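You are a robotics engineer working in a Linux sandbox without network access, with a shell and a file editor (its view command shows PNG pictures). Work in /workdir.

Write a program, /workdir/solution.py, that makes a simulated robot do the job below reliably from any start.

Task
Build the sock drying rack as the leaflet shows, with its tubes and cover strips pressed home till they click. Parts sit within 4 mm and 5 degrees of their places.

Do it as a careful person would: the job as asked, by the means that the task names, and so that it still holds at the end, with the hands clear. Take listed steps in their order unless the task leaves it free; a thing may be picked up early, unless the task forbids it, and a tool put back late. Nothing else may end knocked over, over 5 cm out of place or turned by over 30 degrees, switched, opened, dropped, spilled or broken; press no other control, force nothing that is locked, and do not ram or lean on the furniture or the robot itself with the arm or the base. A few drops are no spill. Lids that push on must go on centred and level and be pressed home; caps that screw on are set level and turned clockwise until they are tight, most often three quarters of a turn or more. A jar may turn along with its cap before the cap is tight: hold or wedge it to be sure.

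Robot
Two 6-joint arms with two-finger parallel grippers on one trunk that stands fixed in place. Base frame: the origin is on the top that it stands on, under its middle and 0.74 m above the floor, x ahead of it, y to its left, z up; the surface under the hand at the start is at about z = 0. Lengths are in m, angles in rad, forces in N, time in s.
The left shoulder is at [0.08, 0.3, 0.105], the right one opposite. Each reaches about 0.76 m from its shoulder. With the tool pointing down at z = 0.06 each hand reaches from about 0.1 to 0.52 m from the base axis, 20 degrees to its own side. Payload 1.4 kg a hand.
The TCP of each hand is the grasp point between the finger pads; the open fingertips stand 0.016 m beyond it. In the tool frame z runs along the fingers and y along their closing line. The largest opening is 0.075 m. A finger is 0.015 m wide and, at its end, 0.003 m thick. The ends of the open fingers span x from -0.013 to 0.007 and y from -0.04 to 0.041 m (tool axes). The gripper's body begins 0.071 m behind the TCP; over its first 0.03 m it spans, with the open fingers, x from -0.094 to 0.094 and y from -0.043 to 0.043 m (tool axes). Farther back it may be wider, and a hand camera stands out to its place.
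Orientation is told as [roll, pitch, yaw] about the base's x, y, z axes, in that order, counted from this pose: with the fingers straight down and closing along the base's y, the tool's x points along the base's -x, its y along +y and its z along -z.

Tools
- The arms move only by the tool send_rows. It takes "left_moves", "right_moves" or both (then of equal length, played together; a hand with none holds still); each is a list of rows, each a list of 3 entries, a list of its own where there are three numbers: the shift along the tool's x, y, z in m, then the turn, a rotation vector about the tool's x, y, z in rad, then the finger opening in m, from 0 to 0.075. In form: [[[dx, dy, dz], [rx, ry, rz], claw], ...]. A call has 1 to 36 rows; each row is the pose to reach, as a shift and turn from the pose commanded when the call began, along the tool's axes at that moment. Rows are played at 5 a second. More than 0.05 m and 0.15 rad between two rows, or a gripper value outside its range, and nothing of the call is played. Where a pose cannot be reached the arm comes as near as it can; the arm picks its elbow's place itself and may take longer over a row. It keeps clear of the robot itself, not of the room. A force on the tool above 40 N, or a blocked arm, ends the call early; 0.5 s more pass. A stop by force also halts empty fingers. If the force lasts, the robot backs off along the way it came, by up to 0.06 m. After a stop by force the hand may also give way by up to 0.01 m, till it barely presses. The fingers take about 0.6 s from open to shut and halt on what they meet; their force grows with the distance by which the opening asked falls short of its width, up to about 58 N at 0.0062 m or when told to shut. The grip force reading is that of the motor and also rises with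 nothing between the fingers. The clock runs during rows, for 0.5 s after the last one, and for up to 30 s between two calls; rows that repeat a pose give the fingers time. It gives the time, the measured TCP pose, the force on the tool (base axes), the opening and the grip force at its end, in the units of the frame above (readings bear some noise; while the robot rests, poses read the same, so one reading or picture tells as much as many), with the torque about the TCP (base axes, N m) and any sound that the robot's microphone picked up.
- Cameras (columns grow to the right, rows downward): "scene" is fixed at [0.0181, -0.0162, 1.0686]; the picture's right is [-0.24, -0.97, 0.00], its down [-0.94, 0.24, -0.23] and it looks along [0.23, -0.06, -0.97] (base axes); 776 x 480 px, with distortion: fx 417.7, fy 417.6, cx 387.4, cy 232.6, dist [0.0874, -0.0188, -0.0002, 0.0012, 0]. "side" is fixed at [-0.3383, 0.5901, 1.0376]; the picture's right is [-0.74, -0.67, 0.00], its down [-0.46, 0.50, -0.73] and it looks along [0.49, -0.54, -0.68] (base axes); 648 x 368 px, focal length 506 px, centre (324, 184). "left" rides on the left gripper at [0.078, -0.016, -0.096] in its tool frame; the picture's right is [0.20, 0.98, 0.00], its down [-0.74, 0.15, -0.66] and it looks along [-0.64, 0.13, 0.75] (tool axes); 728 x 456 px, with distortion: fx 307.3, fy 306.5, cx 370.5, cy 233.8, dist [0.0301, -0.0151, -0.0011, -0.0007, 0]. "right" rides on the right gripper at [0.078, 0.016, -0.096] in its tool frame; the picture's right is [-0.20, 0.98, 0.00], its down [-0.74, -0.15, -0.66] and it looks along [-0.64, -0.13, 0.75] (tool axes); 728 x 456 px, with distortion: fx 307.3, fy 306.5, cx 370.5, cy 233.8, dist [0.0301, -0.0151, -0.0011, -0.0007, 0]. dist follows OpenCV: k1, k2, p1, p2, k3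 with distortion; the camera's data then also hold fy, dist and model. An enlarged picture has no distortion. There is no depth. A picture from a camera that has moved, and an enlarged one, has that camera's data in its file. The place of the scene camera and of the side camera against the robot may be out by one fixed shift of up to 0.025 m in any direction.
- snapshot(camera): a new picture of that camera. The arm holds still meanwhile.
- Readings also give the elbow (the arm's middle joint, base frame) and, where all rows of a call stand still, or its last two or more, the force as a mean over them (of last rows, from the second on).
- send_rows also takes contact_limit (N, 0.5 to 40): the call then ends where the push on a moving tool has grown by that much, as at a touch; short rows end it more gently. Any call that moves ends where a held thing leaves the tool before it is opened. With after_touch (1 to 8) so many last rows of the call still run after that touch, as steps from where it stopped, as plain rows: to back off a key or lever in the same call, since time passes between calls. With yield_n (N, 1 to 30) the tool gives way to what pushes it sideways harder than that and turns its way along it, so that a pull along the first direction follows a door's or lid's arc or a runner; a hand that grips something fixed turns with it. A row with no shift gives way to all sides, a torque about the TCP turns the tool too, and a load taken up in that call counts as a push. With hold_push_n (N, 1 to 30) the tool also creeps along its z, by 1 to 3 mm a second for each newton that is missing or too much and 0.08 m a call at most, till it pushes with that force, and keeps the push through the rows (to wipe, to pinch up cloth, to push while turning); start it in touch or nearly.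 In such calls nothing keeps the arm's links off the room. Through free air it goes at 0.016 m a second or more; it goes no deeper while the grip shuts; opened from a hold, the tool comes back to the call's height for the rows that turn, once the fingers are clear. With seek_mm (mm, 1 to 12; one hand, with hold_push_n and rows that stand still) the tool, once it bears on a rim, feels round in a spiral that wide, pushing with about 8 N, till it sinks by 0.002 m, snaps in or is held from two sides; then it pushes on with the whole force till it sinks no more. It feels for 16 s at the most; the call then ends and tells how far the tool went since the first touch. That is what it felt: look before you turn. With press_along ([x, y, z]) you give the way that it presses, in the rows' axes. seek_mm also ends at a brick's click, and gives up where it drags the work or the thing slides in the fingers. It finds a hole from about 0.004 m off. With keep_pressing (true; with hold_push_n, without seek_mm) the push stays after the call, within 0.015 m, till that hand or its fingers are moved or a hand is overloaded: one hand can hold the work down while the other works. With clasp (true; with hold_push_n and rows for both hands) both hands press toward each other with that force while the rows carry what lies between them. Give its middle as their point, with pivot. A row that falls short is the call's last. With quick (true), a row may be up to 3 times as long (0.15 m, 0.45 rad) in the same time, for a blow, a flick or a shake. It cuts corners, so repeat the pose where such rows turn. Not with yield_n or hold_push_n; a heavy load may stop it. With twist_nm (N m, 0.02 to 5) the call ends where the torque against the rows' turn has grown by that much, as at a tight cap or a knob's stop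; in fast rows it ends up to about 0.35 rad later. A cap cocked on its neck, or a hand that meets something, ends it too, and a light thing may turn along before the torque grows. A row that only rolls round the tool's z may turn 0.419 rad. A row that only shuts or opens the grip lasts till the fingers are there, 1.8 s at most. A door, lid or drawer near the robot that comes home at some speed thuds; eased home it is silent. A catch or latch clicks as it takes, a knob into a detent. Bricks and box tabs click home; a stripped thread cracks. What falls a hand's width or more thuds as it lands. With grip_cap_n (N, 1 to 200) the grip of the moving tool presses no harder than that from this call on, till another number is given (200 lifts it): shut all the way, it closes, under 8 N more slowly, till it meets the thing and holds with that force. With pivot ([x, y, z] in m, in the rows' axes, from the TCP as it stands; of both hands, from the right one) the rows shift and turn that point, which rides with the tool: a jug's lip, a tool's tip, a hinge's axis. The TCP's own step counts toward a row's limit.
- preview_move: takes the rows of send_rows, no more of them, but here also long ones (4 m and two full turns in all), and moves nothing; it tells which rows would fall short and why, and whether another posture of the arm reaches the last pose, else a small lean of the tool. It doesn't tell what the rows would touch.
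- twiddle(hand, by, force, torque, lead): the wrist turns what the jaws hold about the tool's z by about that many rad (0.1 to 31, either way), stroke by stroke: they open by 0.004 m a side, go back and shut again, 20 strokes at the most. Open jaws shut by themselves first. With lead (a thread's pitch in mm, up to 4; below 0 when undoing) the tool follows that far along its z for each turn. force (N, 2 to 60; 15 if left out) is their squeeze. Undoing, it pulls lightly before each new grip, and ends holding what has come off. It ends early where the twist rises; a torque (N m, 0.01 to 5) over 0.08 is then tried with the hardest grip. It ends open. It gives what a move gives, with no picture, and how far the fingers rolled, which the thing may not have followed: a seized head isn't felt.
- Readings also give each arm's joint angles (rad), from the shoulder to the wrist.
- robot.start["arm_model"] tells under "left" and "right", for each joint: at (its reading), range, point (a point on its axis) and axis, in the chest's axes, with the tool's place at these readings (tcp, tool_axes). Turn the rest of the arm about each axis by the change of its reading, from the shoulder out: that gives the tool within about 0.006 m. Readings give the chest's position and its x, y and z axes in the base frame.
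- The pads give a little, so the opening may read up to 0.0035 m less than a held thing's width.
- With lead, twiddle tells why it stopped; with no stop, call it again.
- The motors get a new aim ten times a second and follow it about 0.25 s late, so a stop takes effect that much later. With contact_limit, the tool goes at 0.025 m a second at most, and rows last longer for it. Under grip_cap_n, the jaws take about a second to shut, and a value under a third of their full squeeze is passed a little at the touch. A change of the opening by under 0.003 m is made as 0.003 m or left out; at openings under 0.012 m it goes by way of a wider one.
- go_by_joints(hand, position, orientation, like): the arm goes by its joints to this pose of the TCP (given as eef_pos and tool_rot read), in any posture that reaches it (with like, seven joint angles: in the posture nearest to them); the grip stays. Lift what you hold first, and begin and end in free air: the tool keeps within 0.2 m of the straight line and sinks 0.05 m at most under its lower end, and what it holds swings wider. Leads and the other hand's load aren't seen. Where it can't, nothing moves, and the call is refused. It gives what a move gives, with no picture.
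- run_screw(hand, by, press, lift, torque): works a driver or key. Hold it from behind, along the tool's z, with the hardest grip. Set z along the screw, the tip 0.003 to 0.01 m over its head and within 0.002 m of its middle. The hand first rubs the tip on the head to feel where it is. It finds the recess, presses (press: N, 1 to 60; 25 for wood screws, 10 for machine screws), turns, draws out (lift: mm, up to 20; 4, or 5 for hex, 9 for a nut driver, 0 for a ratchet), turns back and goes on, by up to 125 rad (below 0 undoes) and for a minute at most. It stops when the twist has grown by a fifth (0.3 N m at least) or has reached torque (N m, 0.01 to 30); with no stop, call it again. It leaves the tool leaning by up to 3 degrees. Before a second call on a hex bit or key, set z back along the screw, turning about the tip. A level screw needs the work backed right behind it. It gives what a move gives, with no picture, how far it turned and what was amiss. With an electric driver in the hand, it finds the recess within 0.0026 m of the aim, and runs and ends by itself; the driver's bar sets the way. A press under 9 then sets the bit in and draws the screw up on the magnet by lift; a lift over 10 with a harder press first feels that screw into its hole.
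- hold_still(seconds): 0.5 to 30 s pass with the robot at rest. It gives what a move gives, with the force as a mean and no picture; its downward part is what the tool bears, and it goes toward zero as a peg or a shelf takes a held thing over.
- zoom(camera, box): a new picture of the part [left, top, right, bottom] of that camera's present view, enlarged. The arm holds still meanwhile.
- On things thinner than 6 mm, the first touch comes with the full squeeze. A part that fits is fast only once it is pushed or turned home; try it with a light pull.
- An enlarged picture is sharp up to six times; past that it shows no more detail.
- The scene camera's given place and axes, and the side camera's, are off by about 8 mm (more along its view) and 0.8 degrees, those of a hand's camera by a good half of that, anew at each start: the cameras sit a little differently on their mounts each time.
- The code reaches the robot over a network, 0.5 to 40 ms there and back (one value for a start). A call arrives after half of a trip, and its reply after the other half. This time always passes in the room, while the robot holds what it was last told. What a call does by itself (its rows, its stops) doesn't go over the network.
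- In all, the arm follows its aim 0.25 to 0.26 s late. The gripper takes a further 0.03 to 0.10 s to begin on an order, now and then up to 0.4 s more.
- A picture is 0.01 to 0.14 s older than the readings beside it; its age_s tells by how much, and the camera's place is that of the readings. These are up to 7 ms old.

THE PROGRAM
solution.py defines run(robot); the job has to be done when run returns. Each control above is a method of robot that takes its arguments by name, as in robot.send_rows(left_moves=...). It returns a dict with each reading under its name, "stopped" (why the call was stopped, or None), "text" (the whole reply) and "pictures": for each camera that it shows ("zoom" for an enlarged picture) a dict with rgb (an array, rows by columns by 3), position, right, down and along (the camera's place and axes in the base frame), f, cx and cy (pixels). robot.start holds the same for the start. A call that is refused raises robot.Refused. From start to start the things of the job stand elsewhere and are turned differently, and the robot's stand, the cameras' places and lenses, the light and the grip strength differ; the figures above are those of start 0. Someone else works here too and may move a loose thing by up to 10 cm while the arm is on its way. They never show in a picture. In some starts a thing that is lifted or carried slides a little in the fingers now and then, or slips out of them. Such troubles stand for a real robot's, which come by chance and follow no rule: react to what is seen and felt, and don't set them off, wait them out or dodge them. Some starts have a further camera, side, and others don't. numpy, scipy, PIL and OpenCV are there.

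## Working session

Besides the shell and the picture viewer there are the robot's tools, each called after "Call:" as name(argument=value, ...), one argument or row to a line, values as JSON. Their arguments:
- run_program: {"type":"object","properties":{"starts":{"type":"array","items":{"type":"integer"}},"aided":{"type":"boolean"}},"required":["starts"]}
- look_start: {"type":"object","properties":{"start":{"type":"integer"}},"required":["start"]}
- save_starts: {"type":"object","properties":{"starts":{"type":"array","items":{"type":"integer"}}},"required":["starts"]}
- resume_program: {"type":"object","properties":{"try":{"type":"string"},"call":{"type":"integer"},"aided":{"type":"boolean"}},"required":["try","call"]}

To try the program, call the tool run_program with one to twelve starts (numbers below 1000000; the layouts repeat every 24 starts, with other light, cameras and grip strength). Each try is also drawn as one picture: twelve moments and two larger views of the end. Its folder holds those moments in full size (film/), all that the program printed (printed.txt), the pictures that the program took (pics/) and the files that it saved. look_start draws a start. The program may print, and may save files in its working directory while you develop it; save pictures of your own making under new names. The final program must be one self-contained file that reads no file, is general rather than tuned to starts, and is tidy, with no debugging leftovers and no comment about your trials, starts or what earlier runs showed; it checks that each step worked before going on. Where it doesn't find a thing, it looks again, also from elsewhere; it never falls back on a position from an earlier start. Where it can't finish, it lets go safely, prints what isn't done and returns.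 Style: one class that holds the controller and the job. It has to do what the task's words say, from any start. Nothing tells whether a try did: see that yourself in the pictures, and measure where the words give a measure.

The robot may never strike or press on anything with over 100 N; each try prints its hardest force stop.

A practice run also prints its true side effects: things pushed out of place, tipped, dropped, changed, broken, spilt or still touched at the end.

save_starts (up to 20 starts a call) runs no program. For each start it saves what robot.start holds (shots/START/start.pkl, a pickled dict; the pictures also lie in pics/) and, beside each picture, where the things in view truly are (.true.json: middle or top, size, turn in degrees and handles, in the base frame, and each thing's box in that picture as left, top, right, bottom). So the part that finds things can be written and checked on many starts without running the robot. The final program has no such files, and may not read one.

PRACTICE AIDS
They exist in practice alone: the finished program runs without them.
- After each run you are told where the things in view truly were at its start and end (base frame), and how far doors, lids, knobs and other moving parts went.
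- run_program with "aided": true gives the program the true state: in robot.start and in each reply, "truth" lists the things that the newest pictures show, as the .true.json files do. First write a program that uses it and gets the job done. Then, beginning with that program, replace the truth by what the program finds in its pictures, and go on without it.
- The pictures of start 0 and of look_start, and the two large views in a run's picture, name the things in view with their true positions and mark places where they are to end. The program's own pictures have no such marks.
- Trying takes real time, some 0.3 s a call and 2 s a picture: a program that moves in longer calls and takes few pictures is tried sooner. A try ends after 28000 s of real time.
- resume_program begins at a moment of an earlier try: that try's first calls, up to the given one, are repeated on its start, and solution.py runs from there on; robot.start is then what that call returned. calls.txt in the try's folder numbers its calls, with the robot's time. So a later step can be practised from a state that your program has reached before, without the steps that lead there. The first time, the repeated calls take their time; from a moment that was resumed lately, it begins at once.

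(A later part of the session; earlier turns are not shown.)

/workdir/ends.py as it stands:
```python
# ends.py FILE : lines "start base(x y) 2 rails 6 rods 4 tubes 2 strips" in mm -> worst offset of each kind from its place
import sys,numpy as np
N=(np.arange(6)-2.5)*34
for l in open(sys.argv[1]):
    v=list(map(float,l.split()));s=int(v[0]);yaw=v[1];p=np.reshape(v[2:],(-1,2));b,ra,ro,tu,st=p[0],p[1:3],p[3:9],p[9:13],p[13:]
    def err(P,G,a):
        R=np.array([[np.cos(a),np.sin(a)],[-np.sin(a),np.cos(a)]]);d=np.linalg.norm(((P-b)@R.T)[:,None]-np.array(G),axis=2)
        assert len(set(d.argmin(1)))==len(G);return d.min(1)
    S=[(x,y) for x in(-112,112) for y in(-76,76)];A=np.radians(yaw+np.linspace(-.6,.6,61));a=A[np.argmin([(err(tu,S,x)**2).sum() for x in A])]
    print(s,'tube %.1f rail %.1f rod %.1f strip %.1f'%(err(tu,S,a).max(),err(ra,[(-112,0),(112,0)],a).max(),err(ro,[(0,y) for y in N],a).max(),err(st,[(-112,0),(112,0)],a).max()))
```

View /workdir/v/a.png

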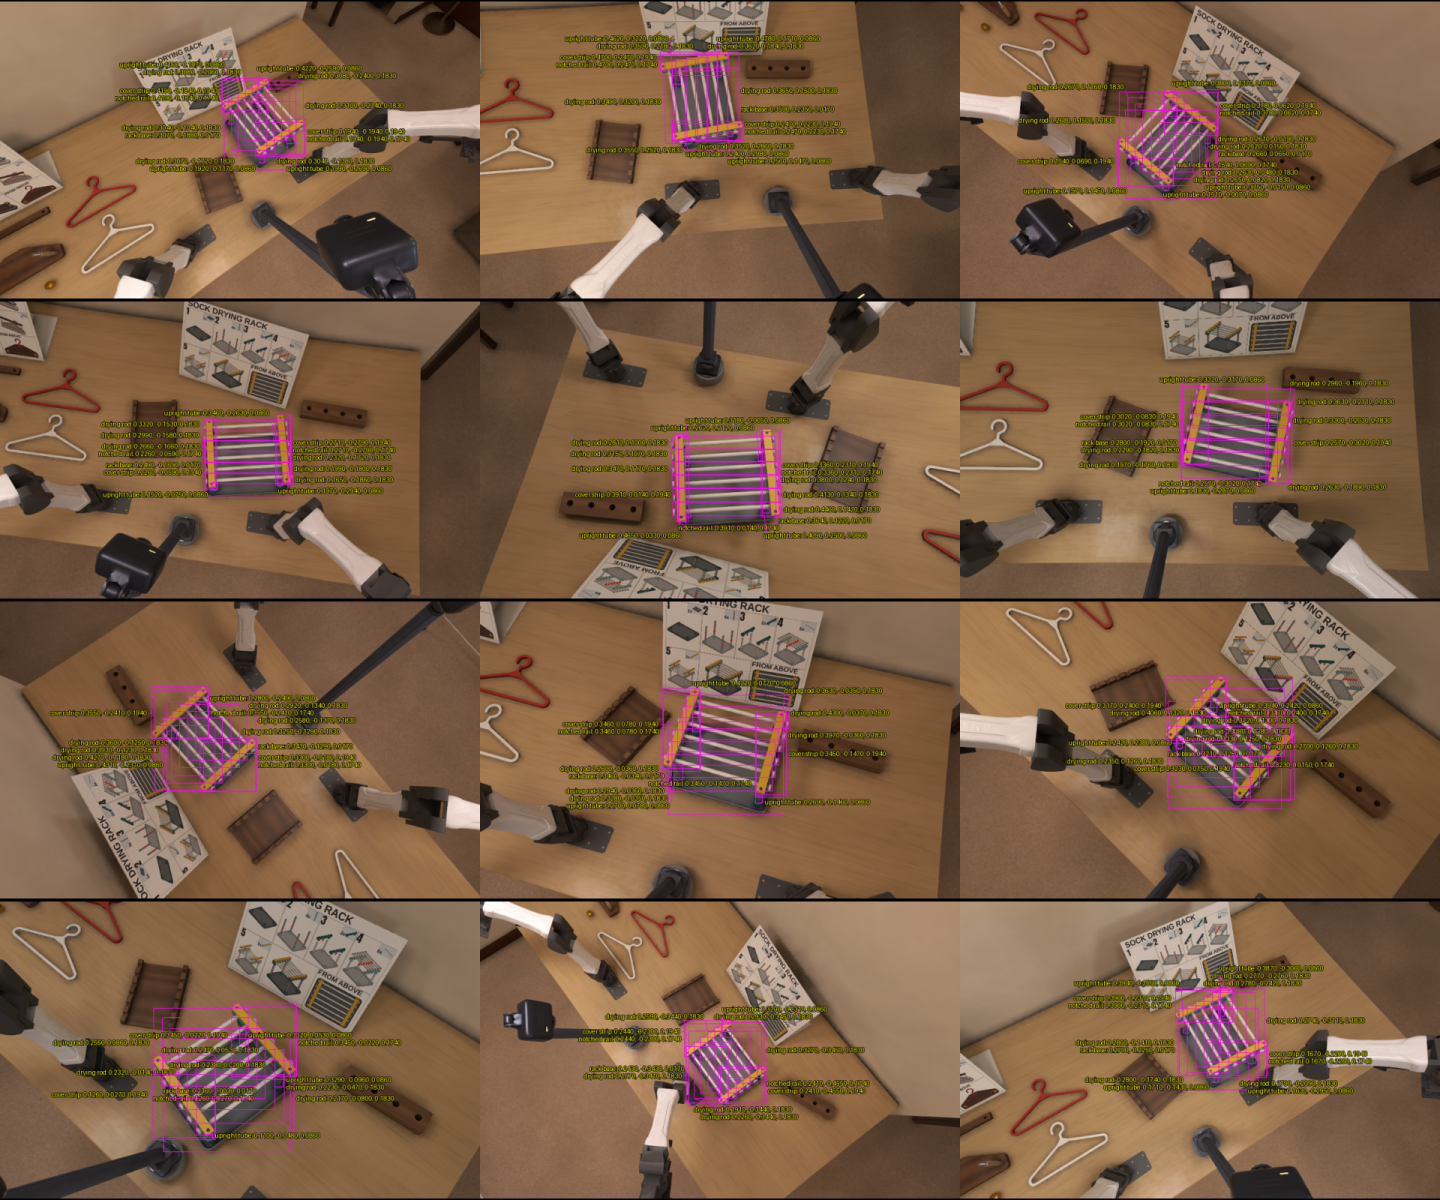

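Call:
run_program(
  starts=[444,445,446,447,448,449,450,451,452,453,454,455],
)

```text
start 444: the program ran to its end; ended at 1361 s after 697 calls; force stops 0; side effects: none; picture: runs/032_start444/film.png
truly, at the start (base frame, m): rack base middle [0.316, -0.335, 0.017], turned -88.0 degrees; notched rail middle [0.256, -0.635, 0.024], turned 180.0 degrees; notched rail middle [0.33, -0.661, 0.024], turned -9.0 degrees; drying rod middle [0.209, -0.033, 0.023], turned -74.0 degrees; drying rod middle [0.241, -0.024, 0.023], turned -74.0 degrees; drying rod middle [0.274, -0.014, 0.023], turned -74.0 degrees; drying rod middle [0.307, -0.005, 0.023], turned -74.0 degrees; drying rod middle [0.339, 0.005, 0.023], turned -74.0 degrees; drying rod middle [0.372, 0.014, 0.023], turned -74.0 degrees; upright tube middle [0.433, -0.559, 0.085], turned -95.0 degrees; upright tube middle [0.428, -0.619, 0.085], turned -95.0 degrees; upright tube middle [0.423, -0.679, 0.085], turned -95.0 degrees; upright tube middle [0.417, -0.738, 0.085], turned -95.0 degrees; cover strip middle [0.179, -0.608, 0.005], turned 161.0 degrees; cover strip middle [0.031, -0.512, 0.005], turned -14.0 degrees; small hanger middle [0.397, 0.375, 0.005], turned -90.0 degrees
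truly, at the end (base frame, m): rack base middle [0.316, -0.335, 0.017], turned -88.0 degrees; notched rail middle [0.311, -0.223, 0.174], turned -88.0 degrees; notched rail middle [0.318, -0.447, 0.174], turned 92.0 degrees; drying rod middle [0.23, -0.34, 0.183], turned 92.0 degrees; drying rod middle [0.264, -0.338, 0.183], turned 92.0 degrees; drying rod middle [0.299, -0.338, 0.183], turned 92.0 degrees; drying rod middle [0.4, -0.335, 0.183], turned -88.0 degrees; drying rod middle [0.332, -0.336, 0.183], turned 92.0 degrees; drying rod middle [0.366, -0.335, 0.183], turned 92.0 degrees; upright tube middle [0.388, -0.221, 0.086], turned -42.0 degrees; upright tube middle [0.395, -0.445, 0.086], turned 30.0 degrees; upright tube middle [0.236, -0.226, 0.086], turned -41.0 degrees; upright tube middle [0.243, -0.45, 0.086], turned -172.0 degrees; cover strip middle [0.318, -0.447, 0.194], turned -88.0 degrees; cover strip middle [0.311, -0.223, 0.194], turned 92.0 degrees
the rail is no longer where it was

start 445: the program ran to its end; ended at 1334 s after 686 calls; force stops 0; side effects: none; picture: runs/032_start445/film.png
truly, at the start (base frame, m): rack base middle [0.309, 0.238, 0.017], turned 6.0 degrees; notched rail middle [0.326, -0.129, 0.024], turned 1.0 degrees; notched rail middle [0.112, -0.01, 0.024], turned -173.0 degrees; drying rod middle [0.257, 0.573, 0.023], turned -106.0 degrees; drying rod middle [0.29, 0.564, 0.023], turned -106.0 degrees; drying rod middle [0.323, 0.554, 0.023], turned -106.0 degrees; drying rod middle [0.356, 0.545, 0.023], turned -106.0 degrees; drying rod middle [0.388, 0.536, 0.023], turned -106.0 degrees; drying rod middle [0.421, 0.527, 0.023], turned -106.0 degrees; upright tube middle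 [0.467, 0.033, 0.085], turned -89.0 degrees; upright tube middle [0.468, -0.027, 0.085], turned -89.0 degrees; upright tube middle [0.469, -0.087, 0.085], turned -89.0 degrees; upright tube middle [0.471, -0.147, 0.085], turned -89.0 degrees; cover strip middle [0.193, -0.076, 0.005], turned -8.0 degrees; cover strip middle [0.626, -0.063, 0.005], turned -177.0 degrees; rod rest middle [0.34, 0.55, 0.013], turned -106.0 degrees
truly, at the end (base frame, m): rack base middle [0.309, 0.239, 0.017], turned 6.0 degrees; notched rail middle [0.198, 0.226, 0.174], turned 6.0 degrees; notched rail middle [0.42, 0.25, 0.174], turned -174.0 degrees; drying rod middle [0.316, 0.188, 0.183], turned -174.0 degrees; drying rod middle [0.318, 0.154, 0.183], turned -174.0 degrees; drying rod middle [0.31, 0.221, 0.183], turned -174.0 degrees; drying rod middle [0.305, 0.255, 0.183], turned -174.0 degrees; drying rod middle [0.304, 0.289, 0.183], turned -174.0 degrees; drying rod middle [0.3, 0.323, 0.183], turned -174.0 degrees; upright tube middle [0.429, 0.175, 0.086], turned -89.0 degrees; upright tube middle [0.412, 0.326, 0.086], turned -124.0 degrees; upright tube middle [0.19, 0.302, 0.086], turned 5.0 degrees; upright tube middle [0.206, 0.151, 0.086], turned -81.0 degrees; cover strip middle [0.42, 0.25, 0.194], turned 6.0 degrees; cover strip middle [0.198, 0.226, 0.194], turned -174.0 degrees
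stopped in row 5 (left hand): the held thing left the tool; the commanded pose is now the measured one

start 446: the program ran to its end; ended at 1343 s after 668 calls; force stops 0; side effects: none; picture: runs/032_start446/film.png
truly, at the start (base frame, m): rack base middle [0.291, -0.327, 0.017], turned 178.0 degrees; notched rail middle [0.07, -0.579, 0.024], turned 172.0 degrees; notched rail middle [0.344, -0.742, 0.024], turned 170.0 degrees; drying rod middle [0.235, -0.001, 0.023], turned -107.0 degrees; drying rod middle [0.268, -0.011, 0.023], turned -107.0 degrees; drying rod middle [0.3, -0.021, 0.023], turned -107.0 degrees; drying rod middle [0.333, -0.031, 0.023], turned -107.0 degrees; drying rod middle [0.365, -0.041, 0.023], turned -107.0 degrees; drying rod middle [0.398, -0.051, 0.023], turned -107.0 degrees; upright tube middle [0.481, -0.543, 0.085], turned -102.0 degrees; upright tube middle [0.468, -0.602, 0.085], turned -102.0 degrees; upright tube middle [0.455, -0.66, 0.085], turned -102.0 degrees; upright tube middle [0.442, -0.719, 0.085], turned -102.0 degrees; cover strip middle [0.187, -0.67, 0.005], turned -13.0 degrees; cover strip middle [0.26, -0.622, 0.005], turned 4.0 degrees; small hanger middle [0.447, 0.325, 0.005], turned -90.0 degrees
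truly, at the end (base frame, m): rack base middle [0.291, -0.326, 0.017], turned 178.0 degrees; notched rail middle [0.179, -0.322, 0.174], turned 178.0 degrees; notched rail middle [0.402, -0.33, 0.174], turned 178.0 degrees; drying rod middle [0.293, -0.242, 0.183], turned -2.0 degrees; drying rod middle [0.288, -0.377, 0.183], turned 178.0 degrees; drying rod middle [0.291, -0.309, 0.183], turned 178.0 degrees; drying rod middle [0.284, -0.411, 0.183], turned 178.0 degrees; drying rod middle [0.289, -0.343, 0.183], turned 178.0 degrees; drying rod middle [0.292, -0.276, 0.183], turned 178.0 degrees; upright tube middle [0.182, -0.246, 0.086], turned 1.0 degrees; upright tube middle [0.176, -0.398, 0.086], turned 179.0 degrees; upright tube middle [0.406, -0.255, 0.086], turned -25.0 degrees; upright tube middle [0.4, -0.407, 0.086], turned -15.0 degrees; cover strip middle [0.179, -0.322, 0.194], turned -2.0 degrees; cover strip middle [0.402, -0.33, 0.194], turned -2.0 degrees

start 447: the program ran to its end; ended at 1407 s after 705 calls; force stops 0; side effects: none; picture: runs/032_start447/film.png
truly, at the start (base frame, m): rack base middle [0.319, -0.31, 0.017], turned -80.0 degrees; notched rail middle [0.043, -0.546, 0.024], turned 26.0 degrees; notched rail middle [0.343, -0.722, 0.024], turned -173.0 degrees; drying rod middle [0.143, 0.021, 0.023], turned -84.0 degrees; drying rod middle [0.177, 0.025, 0.023], turned -84.0 degrees; drying rod middle [0.211, 0.028, 0.023], turned -84.0 degrees; drying rod middle [0.244, 0.032, 0.023], turned -84.0 degrees; drying rod middle [0.278, 0.036, 0.023], turned -84.0 degrees; drying rod middle [0.312, 0.039, 0.023], turned -84.0 degrees; upright tube middle [0.43, -0.559, 0.085], turned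 -91.0 degrees; upright tube middle [0.429, -0.619, 0.085], turned -91.0 degrees; upright tube middle [0.428, -0.679, 0.085], turned -91.0 degrees; upright tube middle [0.427, -0.739, 0.085], turned -91.0 degrees; cover strip middle [0.159, -0.667, 0.005], turned -2.0 degrees; cover strip middle [0.25, -0.647, 0.005], turned -20.0 degrees; small hanger middle [0.397, 0.375, 0.005], turned -90.0 degrees
truly, at the end (base frame, m): rack base middle [0.294, -0.251, 0.017], turned -81.0 degrees; notched rail middle [0.276, -0.14, 0.174], turned 99.0 degrees; notched rail middle [0.311, -0.361, 0.174], turned -81.0 degrees; drying rod middle [0.277, -0.253, 0.183], turned 99.0 degrees; drying rod middle [0.244, -0.259, 0.183], turned -81.0 degrees; drying rod middle [0.345, -0.243, 0.183], turned 99.0 degrees; drying rod middle [0.21, -0.265, 0.183], turned -81.0 degrees; drying rod middle [0.311, -0.248, 0.183], turned -81.0 degrees; drying rod middle [0.377, -0.238, 0.183], turned 99.0 degrees; upright tube middle [0.387, -0.349, 0.086], turned 60.0 degrees; upright tube middle [0.237, -0.373, 0.086], turned 24.0 degrees; upright tube middle [0.352, -0.128, 0.086], turned -102.0 degrees; upright tube middle [0.202, -0.152, 0.086], turned -9.0 degrees; cover strip middle [0.311, -0.361, 0.194], turned 99.0 degrees; cover strip middle [0.276, -0.14, 0.194], turned 99.0 degrees

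start 448: the program ran to its end; ended at 1413 s after 732 calls; force stops 0; side effects: none; picture: runs/032_start448/film.png
truly, at the start (base frame, m): rack base middle [0.245, 0.1, 0.017], turned -89.0 degrees; notched rail middle [0.329, -0.181, 0.024], turned 1.0 degrees; notched rail middle [0.388, -0.165, 0.024], turned 1.0 degrees; drying rod middle [0.29, 0.454, 0.023], turned -105.0 degrees; drying rod middle [0.323, 0.445, 0.023], turned -105.0 degrees; drying rod middle [0.356, 0.436, 0.023], turned -105.0 degrees; drying rod middle [0.389, 0.427, 0.023], turned -105.0 degrees; drying rod middle [0.421, 0.418, 0.023], turned -105.0 degrees; drying rod middle [0.454, 0.409, 0.023], turned -105.0 degrees; upright tube middle [0.476, -0.062, 0.085], turned -95.0 degrees; upright tube middle [0.471, -0.122, 0.085], turned -95.0 degrees; upright tube middle [0.466, -0.181, 0.085], turned -95.0 degrees; upright tube middle [0.457, -0.237, 0.085], turned -99.0 degrees; cover strip middle [0.073, -0.149, 0.005], turned -140.0 degrees; cover strip middle [0.234, -0.189, 0.005], turned -2.0 degrees; rod rest middle [0.373, 0.431, 0.013], turned -105.0 degrees
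truly, at the end (base frame, m): rack base middle [0.244, 0.1, 0.017], turned -89.0 degrees; notched rail middle [0.242, 0.213, 0.174], turned 91.0 degrees; notched rail middle [0.246, -0.012, 0.174], turned -89.0 degrees; drying rod middle [0.329, 0.103, 0.183], turned 91.0 degrees; drying rod middle [0.193, 0.101, 0.183], turned 91.0 degrees; drying rod middle [0.295, 0.102, 0.183], turned 91.0 degrees; drying rod middle [0.158, 0.099, 0.183], turned 91.0 degrees; drying rod middle [0.261, 0.102, 0.183], turned 91.0 degrees; drying rod middle [0.226, 0.101, 0.183], turned 91.0 degrees; upright tube middle [0.318, 0.214, 0.086], turned 2.0 degrees; upright tube middle [0.166, 0.211, 0.086], turned -106.0 degrees; upright tube middle [0.17, -0.013, 0.086], turned 29.0 degrees; upright tube middle [0.322, -0.01, 0.086], turned 58.0 degrees; cover strip middle [0.246, -0.012, 0.194], turned 91.0 degrees; cover strip middle [0.242, 0.213, 0.194], turned 91.0 degrees
the rail is no longer where it was

start 449: the program ran to its end; ended at 1541 s after 820 calls; force stops 0; side effects: none; picture: runs/032_start449/film.png
truly, at the start (base frame, m): rack base middle [0.405, -0.004, 0.017], turned -89.0 degrees; notched rail middle [0.325, -0.43, 0.024], turned -177.0 degrees; notched rail middle [0.394, -0.33, 0.024], turned 9.0 degrees; drying rod middle [0.308, 0.307, 0.023], turned -77.0 degrees; drying rod middle [0.341, 0.315, 0.023], turned -77.0 degrees; drying rod middle [0.374, 0.322, 0.023], turned -77.0 degrees; drying rod middle [0.407, 0.33, 0.023], turned -77.0 degrees; drying rod middle [0.44, 0.337, 0.023], turned -77.0 degrees; drying rod middle [0.473, 0.345, 0.023], turned -77.0 degrees; upright tube middle [0.488, -0.258, 0.085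], turned -92.0 degrees; upright tube middle [0.485, -0.318, 0.085], turned -92.0 degrees; upright tube middle [0.483, -0.378, 0.085], turned -92.0 degrees; upright tube middle [0.48, -0.438, 0.085], turned -92.0 degrees; cover strip middle [0.161, -0.18, 0.005], turned -168.0 degrees; cover strip middle [0.251, -0.289, 0.005], turned 7.0 degrees; rod rest middle [0.391, 0.326, 0.013], turned -77.0 degrees
truly, at the end (base frame, m): rack base middle [0.405, -0.004, 0.017], turned -89.0 degrees; notched rail middle [0.404, 0.108, 0.174], turned 91.0 degrees; notched rail middle [0.407, -0.116, 0.174], turned 91.0 degrees; drying rod middle [0.457, -0.005, 0.183], turned -89.0 degrees; drying rod middle [0.354, -0.006, 0.183], turned 91.0 degrees; drying rod middle [0.389, -0.006, 0.183], turned -89.0 degrees; drying rod middle [0.422, -0.005, 0.183], turned 91.0 degrees; drying rod middle [0.321, -0.006, 0.183], turned -89.0 degrees; drying rod middle [0.491, -0.004, 0.183], turned -89.0 degrees; upright tube middle [0.332, -0.117, 0.086], turned 9.0 degrees; upright tube middle [0.484, -0.114, 0.086], turned 50.0 degrees; upright tube middle [0.479, 0.11, 0.086], turned 29.0 degrees; upright tube middle [0.327, 0.107, 0.086], turned 5.0 degrees; cover strip middle [0.407, -0.116, 0.194], turned 91.0 degrees; cover strip middle [0.404, 0.108, 0.194], turned 91.0 degrees
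stopped in row 6 (right hand): the held thing left the tool; the commanded pose is now the measured one
the fingers missed the rail

start 450: the program ran to its end; ended at 1422 s after 717 calls; force stops 0; side effects: none; picture: runs/032_start450/film.png
truly, at the start (base frame, m): rack base middle [0.262, -0.272, 0.017], turned -100.0 degrees; notched rail middle [0.467, -0.301, 0.024], turned -19.0 degrees; notched rail middle [0.332, -0.576, 0.024], turned -24.0 degrees; drying rod middle [0.143, 0.093, 0.023], turned -101.0 degrees; drying rod middle [0.176, 0.087, 0.023], turned -101.0 degrees; drying rod middle [0.21, 0.081, 0.023], turned -101.0 degrees; drying rod middle [0.243, 0.074, 0.023], turned -101.0 degrees; drying rod middle [0.277, 0.068, 0.023], turned -101.0 degrees; drying rod middle [0.31, 0.062, 0.023], turned -101.0 degrees; upright tube middle [0.48, -0.48, 0.085], turned -90.0 degrees; upright tube middle [0.48, -0.54, 0.085], turned -90.0 degrees; upright tube middle [0.48, -0.6, 0.085], turned -90.0 degrees; upright tube middle [0.48, -0.66, 0.085], turned -90.0 degrees; cover strip middle [0.112, -0.688, 0.005], turned 165.0 degrees; cover strip middle [0.334, -0.758, 0.005], turned 86.0 degrees; small hanger middle [0.447, 0.425, 0.005], turned -90.0 degrees
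truly, at the end (base frame, m): rack base middle [0.262, -0.272, 0.017], turned -100.0 degrees; notched rail middle [0.281, -0.162, 0.174], turned -101.0 degrees; notched rail middle [0.241, -0.382, 0.174], turned 79.0 degrees; drying rod middle [0.345, -0.287, 0.183], turned -100.0 degrees; drying rod middle [0.311, -0.281, 0.183], turned 80.0 degrees; drying rod middle [0.211, -0.263, 0.183], turned -100.0 degrees; drying rod middle [0.277, -0.275, 0.183], turned -100.0 degrees; drying rod middle [0.245, -0.267, 0.183], turned -100.0 degrees; drying rod middle [0.178, -0.255, 0.183], turned -100.0 degrees; upright tube middle [0.166, -0.368, 0.086], turned -124.0 degrees; upright tube middle [0.207, -0.148, 0.086], turned -105.0 degrees; upright tube middle [0.316, -0.396, 0.086], turned -52.0 degrees; upright tube middle [0.357, -0.176, 0.086], turned -65.0 degrees; cover strip middle [0.241, -0.382, 0.194], turned -101.0 degrees; cover strip middle [0.281, -0.162, 0.194], turned 79.0 degrees

start 451: the program ran to its end; ended at 1358 s after 682 calls; force stops 0; side effects: none; picture: runs/032_start451/film.png
truly, at the start (base frame, m): rack base middle [0.319, -0.243, 0.017], turned 179.0 degrees; notched rail middle [0.32, -0.477, 0.024], turned 160.0 degrees; notched rail middle [0.4, -0.57, 0.024], turned 0.0 degrees; drying rod middle [0.161, 0.048, 0.023], turned -66.0 degrees; drying rod middle [0.192, 0.062, 0.023], turned -66.0 degrees; drying rod middle [0.223, 0.076, 0.023], turned -66.0 degrees; drying rod middle [0.254, 0.089, 0.023], turned -66.0 degrees; drying rod middle [0.285, 0.103, 0.023], turned -66.0 degrees; drying rod middle [0.316, 0.117, 0.023], turned -66.0 degrees; upright tube middle [0.468, -0.471, 0.085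], turned -84.0 degrees; upright tube middle [0.475, -0.53, 0.085], turned -84.0 degrees; upright tube middle [0.481, -0.59, 0.085], turned -84.0 degrees; upright tube middle [0.488, -0.65, 0.085], turned -84.0 degrees; cover strip middle [0.203, -0.485, 0.005], turned -16.0 degrees; cover strip middle [0.109, -0.493, 0.005], turned 169.0 degrees; small hanger middle [0.447, 0.425, 0.005], turned -90.0 degrees
truly, at the end (base frame, m): rack base middle [0.319, -0.243, 0.017], turned 179.0 degrees; notched rail middle [0.43, -0.246, 0.174], turned -1.0 degrees; notched rail middle [0.207, -0.24, 0.174], turned 179.0 degrees; drying rod middle [0.316, -0.329, 0.183], turned 178.0 degrees; drying rod middle [0.318, -0.295, 0.183], turned 178.0 degrees; drying rod middle [0.318, -0.158, 0.183], turned -2.0 degrees; drying rod middle [0.322, -0.193, 0.183], turned 179.0 degrees; drying rod middle [0.319, -0.227, 0.183], turned 178.0 degrees; drying rod middle [0.32, -0.26, 0.183], turned 179.0 degrees; upright tube middle [0.205, -0.317, 0.086], turned -26.0 degrees; upright tube middle [0.209, -0.165, 0.086], turned -7.0 degrees; upright tube middle [0.433, -0.17, 0.086], turned -12.0 degrees; upright tube middle [0.429, -0.322, 0.086], turned 10.0 degrees; cover strip middle [0.43, -0.246, 0.194], turned -2.0 degrees; cover strip middle [0.207, -0.24, 0.194], turned -1.0 degrees

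start 452: the program ran to its end; ended at 1509 s after 754 calls; force stops 0; side effects: none; picture: runs/032_start452/film.png
truly, at the start (base frame, m): rack base middle [0.202, 0.007, 0.017], turned 98.0 degrees; notched rail middle [0.323, -0.392, 0.024], turned -176.0 degrees; notched rail middle [0.399, -0.282, 0.024], turned -1.0 degrees; drying rod middle [0.279, 0.324, 0.023], turned -63.0 degrees; drying rod middle [0.309, 0.34, 0.023], turned -63.0 degrees; drying rod middle [0.339, 0.355, 0.023], turned -63.0 degrees; drying rod middle [0.37, 0.371, 0.023], turned -63.0 degrees; drying rod middle [0.4, 0.386, 0.023], turned -63.0 degrees; drying rod middle [0.43, 0.401, 0.023], turned -63.0 degrees; upright tube middle [0.475, -0.223, 0.085], turned -88.0 degrees; upright tube middle [0.477, -0.283, 0.085], turned -88.0 degrees; upright tube middle [0.479, -0.343, 0.085], turned -85.0 degrees; upright tube middle [0.482, -0.402, 0.085], turned -88.0 degrees; cover strip middle [0.154, -0.315, 0.005], turned 173.0 degrees; cover strip middle [0.258, -0.283, 0.005], turned -7.0 degrees; tube holder middle [0.479, -0.312, 0.016], turned -88.0 degrees
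truly, at the end (base frame, m): rack base middle [0.202, 0.007, 0.017], turned 98.0 degrees; notched rail middle [0.186, 0.118, 0.174], turned -82.0 degrees; notched rail middle [0.216, -0.104, 0.174], turned -82.0 degrees; drying rod middle [0.184, 0.006, 0.183], turned -82.0 degrees; drying rod middle [0.218, 0.007, 0.183], turned 98.0 degrees; drying rod middle [0.251, 0.013, 0.183], turned 98.0 degrees; drying rod middle [0.285, 0.02, 0.183], turned -82.0 degrees; drying rod middle [0.117, -0.003, 0.183], turned -82.0 degrees; drying rod middle [0.15, 0.0, 0.183], turned -82.0 degrees; upright tube middle [0.292, -0.094, 0.086], turned 15.0 degrees; upright tube middle [0.112, 0.108, 0.086], turned 62.0 degrees; upright tube middle [0.142, -0.114, 0.086], turned -26.0 degrees; upright tube middle [0.263, 0.128, 0.086], turned 20.0 degrees; cover strip middle [0.216, -0.104, 0.194], turned -82.0 degrees; cover strip middle [0.186, 0.118, 0.194], turned 98.0 degrees
the rail is no longer where it was

start 453: the program ran to its end; ended at 1366 s after 718 calls; force stops 0; side effects: none; picture: runs/032_start453/film.png
truly, at the start (base frame, m): rack base middle [0.353, 0.172, 0.017], turned 2.0 degrees; notched rail middle [0.565, -0.106, 0.024], turned -11.0 degrees; notched rail middle [0.325, -0.118, 0.024], turned -1.0 degrees; drying rod middle [0.241, 0.59, 0.023], turned -115.0 degrees; drying rod middle [0.272, 0.575, 0.023], turned -115.0 degrees; drying rod middle [0.303, 0.561, 0.023], turned -115.0 degrees; drying rod middle [0.333, 0.547, 0.023], turned -115.0 degrees; drying rod middle [0.364, 0.532, 0.023], turned -115.0 degrees; drying rod middle [0.395, 0.518, 0.023], turned -115.0 degrees; upright tube middle [0.412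, -0.006, 0.085], turned -90.0 degrees; upright tube middle [0.412, -0.066, 0.085], turned -90.0 degrees; upright tube middle [0.412, -0.126, 0.085], turned -90.0 degrees; upright tube middle [0.413, -0.186, 0.085], turned -90.0 degrees; cover strip middle [0.088, 0.002, 0.005], turned 179.0 degrees; cover strip middle [0.27, -0.109, 0.005], turned 2.0 degrees; tube holder middle [0.412, -0.096, 0.016], turned -90.0 degrees
truly, at the end (base frame, m): rack base middle [0.351, 0.17, 0.017], turned 2.0 degrees; notched rail middle [0.239, 0.167, 0.174], turned 2.0 degrees; notched rail middle [0.463, 0.175, 0.174], turned 2.0 degrees; drying rod middle [0.349, 0.222, 0.183], turned -178.0 degrees; drying rod middle [0.351, 0.12, 0.183], turned -178.0 degrees; drying rod middle [0.353, 0.086, 0.183], turned -178.0 degrees; drying rod middle [0.352, 0.154, 0.183], turned -178.0 degrees; drying rod middle [0.348, 0.256, 0.183], turned -178.0 degrees; drying rod middle [0.35, 0.188, 0.183], turned -178.0 degrees; upright tube middle [0.237, 0.242, 0.086], turned -68.0 degrees; upright tube middle [0.466, 0.098, 0.086], turned -165.0 degrees; upright tube middle [0.461, 0.25, 0.086], turned 25.0 degrees; upright tube middle [0.242, 0.09, 0.086], turned -63.0 degrees; cover strip middle [0.239, 0.167, 0.194], turned -178.0 degrees; cover strip middle [0.463, 0.175, 0.194], turned 2.0 degrees

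start 454: the program ran to its end; ended at 1643 s after 986 calls; force stops 0; side effects: none; picture: runs/032_start454/film.png
truly, at the start (base frame, m): rack base middle [0.314, 0.128, 0.017], turned -89.0 degrees; notched rail middle [0.297, -0.147, 0.024], turned -13.0 degrees; notched rail middle [0.391, -0.14, 0.024], turned 3.0 degrees; drying rod middle [0.23, 0.482, 0.023], turned -102.0 degrees; drying rod middle [0.263, 0.475, 0.023], turned -102.0 degrees; drying rod middle [0.297, 0.468, 0.023], turned -102.0 degrees; drying rod middle [0.33, 0.461, 0.023], turned -102.0 degrees; drying rod middle [0.363, 0.455, 0.023], turned -102.0 degrees; drying rod middle [0.397, 0.448, 0.023], turned -102.0 degrees; upright tube middle [0.49, -0.013, 0.085], turned -94.0 degrees; upright tube middle [0.486, -0.073, 0.085], turned -94.0 degrees; upright tube middle [0.481, -0.133, 0.085], turned -94.0 degrees; upright tube middle [0.477, -0.193, 0.085], turned -94.0 degrees; cover strip middle [0.046, -0.104, 0.005], turned 71.0 degrees; cover strip middle [0.326, -0.359, 0.005], turned -103.0 degrees; rod rest middle [0.314, 0.465, 0.013], turned -102.0 degrees
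truly, at the end (base frame, m): rack base middle [0.314, 0.128, 0.017], turned -89.0 degrees; notched rail middle [0.31, 0.24, 0.174], turned 91.0 degrees; notched rail middle [0.316, 0.016, 0.174], turned -89.0 degrees; drying rod middle [0.296, 0.126, 0.183], turned 91.0 degrees; drying rod middle [0.262, 0.127, 0.183], turned 91.0 degrees; drying rod middle [0.33, 0.127, 0.183], turned 91.0 degrees; drying rod middle [0.398, 0.129, 0.183], turned 91.0 degrees; drying rod middle [0.227, 0.127, 0.183], turned 91.0 degrees; drying rod middle [0.364, 0.129, 0.183], turned -89.0 degrees; upright tube middle [0.387, 0.242, 0.086], turned 18.0 degrees; upright tube middle [0.235, 0.238, 0.086], turned -40.0 degrees; upright tube middle [0.24, 0.014, 0.086], turned -69.0 degrees; upright tube middle [0.392, 0.018, 0.086], turned 4.0 degrees; cover strip middle [0.31, 0.24, 0.194], turned 91.0 degrees; cover strip middle [0.316, 0.016, 0.194], turned -89.0 degrees
the strip is no longer where it was

start 455: the program ran to its end; ended at 1349 s after 678 calls; force stops 0; side effects: none; picture: runs/032_start455/film.png
truly, at the start (base frame, m): rack base middle [0.319, 0.019, 0.017], turned -102.0 degrees; notched rail middle [0.59, -0.381, 0.024], turned -23.0 degrees; notched rail middle [0.134, 0.036, 0.024], turned -176.0 degrees; drying rod middle [0.195, 0.413, 0.023], turned -111.0 degrees; drying rod middle [0.227, 0.401, 0.023], turned -111.0 degrees; drying rod middle [0.259, 0.389, 0.023], turned -111.0 degrees; drying rod middle [0.291, 0.377, 0.023], turned -111.0 degrees; drying rod middle [0.322, 0.364, 0.023], turned -111.0 degrees; drying rod middle [0.354, 0.352, 0.023], turned -111.0 degrees; upright tube middle [0.443, -0.2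, 0.085], turned -93.0 degrees; upright tube middle [0.44, -0.26, 0.085], turned -93.0 degrees; upright tube middle [0.437, -0.32, 0.085], turned -93.0 degrees; upright tube middle [0.434, -0.38, 0.085], turned -93.0 degrees; cover strip middle [0.161, -0.23, 0.005], turned 0.0 degrees; cover strip middle [0.312, -0.257, 0.005], turned 149.0 degrees; tube holder middle [0.438, -0.29, 0.016], turned -93.0 degrees
truly, at the end (base frame, m): rack base middle [0.319, 0.02, 0.017], turned -102.0 degrees; notched rail middle [0.296, -0.091, 0.174], turned -102.0 degrees; notched rail middle [0.341, 0.13, 0.174], turned -101.0 degrees; drying rod middle [0.269, 0.029, 0.183], turned 78.0 degrees; drying rod middle [0.235, 0.036, 0.183], turned 78.0 degrees; drying rod middle [0.368, 0.008, 0.183], turned -102.0 degrees; drying rod middle [0.336, 0.016, 0.183], turned 79.0 degrees; drying rod middle [0.303, 0.024, 0.183], turned 79.0 degrees; drying rod middle [0.403, 0.003, 0.183], turned 78.0 degrees; upright tube middle [0.267, 0.145, 0.086], turned 31.0 degrees; upright tube middle [0.416, 0.114, 0.086], turned -41.0 degrees; upright tube middle [0.222, -0.075, 0.086], turned -104.0 degrees; upright tube middle [0.371, -0.105, 0.086], turned -8.0 degrees; cover strip middle [0.341, 0.13, 0.194], turned 79.0 degrees; cover strip middle [0.296, -0.091, 0.194], turned 78.0 degrees
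the strip is no longer where it was
```

```bash
cd /workdir
cat > e32.txt <<'E'
444 -88 316 -335 311 -223 318 -447 230 -340 264 -338 299 -338 400 -335 332 -336 366 -335 388 -221 395 -445 236 -226 243 -450 318 -447 311 -223
445 6 309 239 198 226 420 250 316 188 318 154 310 221 305 255 304 289 300 323 429 175 412 326 190 302 206 151 420 250 198 226
446 178 291 -326 179 -322 402 -330 293 -242 288 -377 291 -309 284 -411 289 -343 292 -276 182 -246 176 -398 406 -255 400 -407 179 -322 402 -330
447 -81 294 -251 276 -140 311 -361 277 -253 244 -259 345 -243 210 -265 311 -248 377 -238 387 -349 237 -373 352 -128 202 -152 311 -361 276 -140
448 -89 244 100 242 213 246 -12 329 103 193 101 295 102 158 99 261 102 226 101 318 214 166 211 170 -13 322 -10 246 -12 242 213
449 -89 405 -4 404 108 407 -116 457 -5 354 -6 389 -6 422 -5 321 -6 491 -4 332 -117 484 -114 479 110 327 107 407 -116 404 108
450 -100 262 -272 281 -162 241 -382 345 -287 311 -281 211 -263 277 -275 245 -267 178 -255 166 -368 207 -148 316 -396 357 -176 241 -382 281 -162
451 179 319 -243 430 -246 207 -240 316 -329 318 -295 318 -158 322 -193 319 -227 320 -260 205 -317 209 -165 433 -170 429 -322 430 -246 207 -240
452 98 202 7 186 118 216 -104 184 6 218 7 251 13 285 20 117 -3 150 0 292 -94 112 108 142 -114 263 128 216 -104 186 118
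453 2 351 170 239 167 463 175 349 222 351 120 353 86 352 154 348 256 350 188 237 242 466 98 461 250 242 90 239 167 463 175
454 -89 314 128 310 240 316 16 296 126 262 127 330 127 398 129 227 127 364 129 387 242 235 238 240 14 392 18 310 240 316 16
455 -102 319 20 296 -91 341 130 269 29 235 36 368 8 336 16 303 24 403 3 267 145 416 114 222 -75 371 -105 341 130 296 -91
E
python3 ends.py e32.txt
python3 - <<'E'
import cv2,glob,numpy as np
fs=sorted(glob.glob('/workdir/runs/032_start447/pics/*scene*.png'),key=lambda f:int(f.split('/')[-1].split('_')[0]))
print([f.split('/')[-1] for f in fs])
ims=[]
for f in fs[:20]:
    im=cv2.resize(cv2.imread(f),None,fx=.5,fy=.5,interpolation=cv2.INTER_AREA);cv2.putText(im,f.split('/')[-1][:3],(4,16),0,.55,(255,255,255),2);ims.append(im)
ims+=[ims[0]*0]*(-len(ims)%4)
cv2.imwrite('/workdir/v/a.png',np.vstack([np.hstack(ims[i:i+4]) for i in range(0,len(ims),4)]))
ims=[cv2.resize(cv2.imread(f'/workdir/runs/032_start{s}/film.png')[600:1000,:640],None,fx=.75,fy=.75,interpolation=cv2.INTER_AREA) for s in range(444,456)]
cv2.imwrite('/workdir/v/b.png',np.vstack([np.hstack(ims[i:i+3]) for i in range(0,12,3)]))
E
```

```text
444 tube 0.9 rail 1.6 rod 2.9 strip 1.6
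445 tube 0.7 rail 1.1 rod 2.3 strip 1.1
446 tube 0.6 rail 1.0 rod 3.6 strip 1.0
447 tube 0.8 rail 0.8 rod 1.0 strip 0.8
448 tube 0.6 rail 1.0 rod 1.9 strip 1.0
449 tube 0.8 rail 1.4 rod 2.3 strip 1.4
450 tube 0.8 rail 1.5 rod 1.9 strip 1.5
451 tube 0.7 rail 1.0 rod 3.0 strip 1.0
452 tube 0.6 rail 1.3 rod 2.4 strip 1.3
453 tube 0.7 rail 1.1 rod 2.0 strip 1.1
454 tube 0.7 rail 1.3 rod 2.3 strip 1.3
455 tube 0.5 rail 1.4 rod 2.0 strip 1.4
['000_scene.png', '010_scene.png', '072_scene.png', '073_scene.png', '075_scene.png', '126_scene.png', '179_scene.png', '229_scene.png', '276_scene.png', '316_scene.png', '364_scene.png', '410_scene.png', '457_scene.png', '501_scene.png', '547_scene.png', '592_scene.png', '634_scene.png', '680_scene.png', '695_scene.png', '741_scene.png', '755_scene.png']
```

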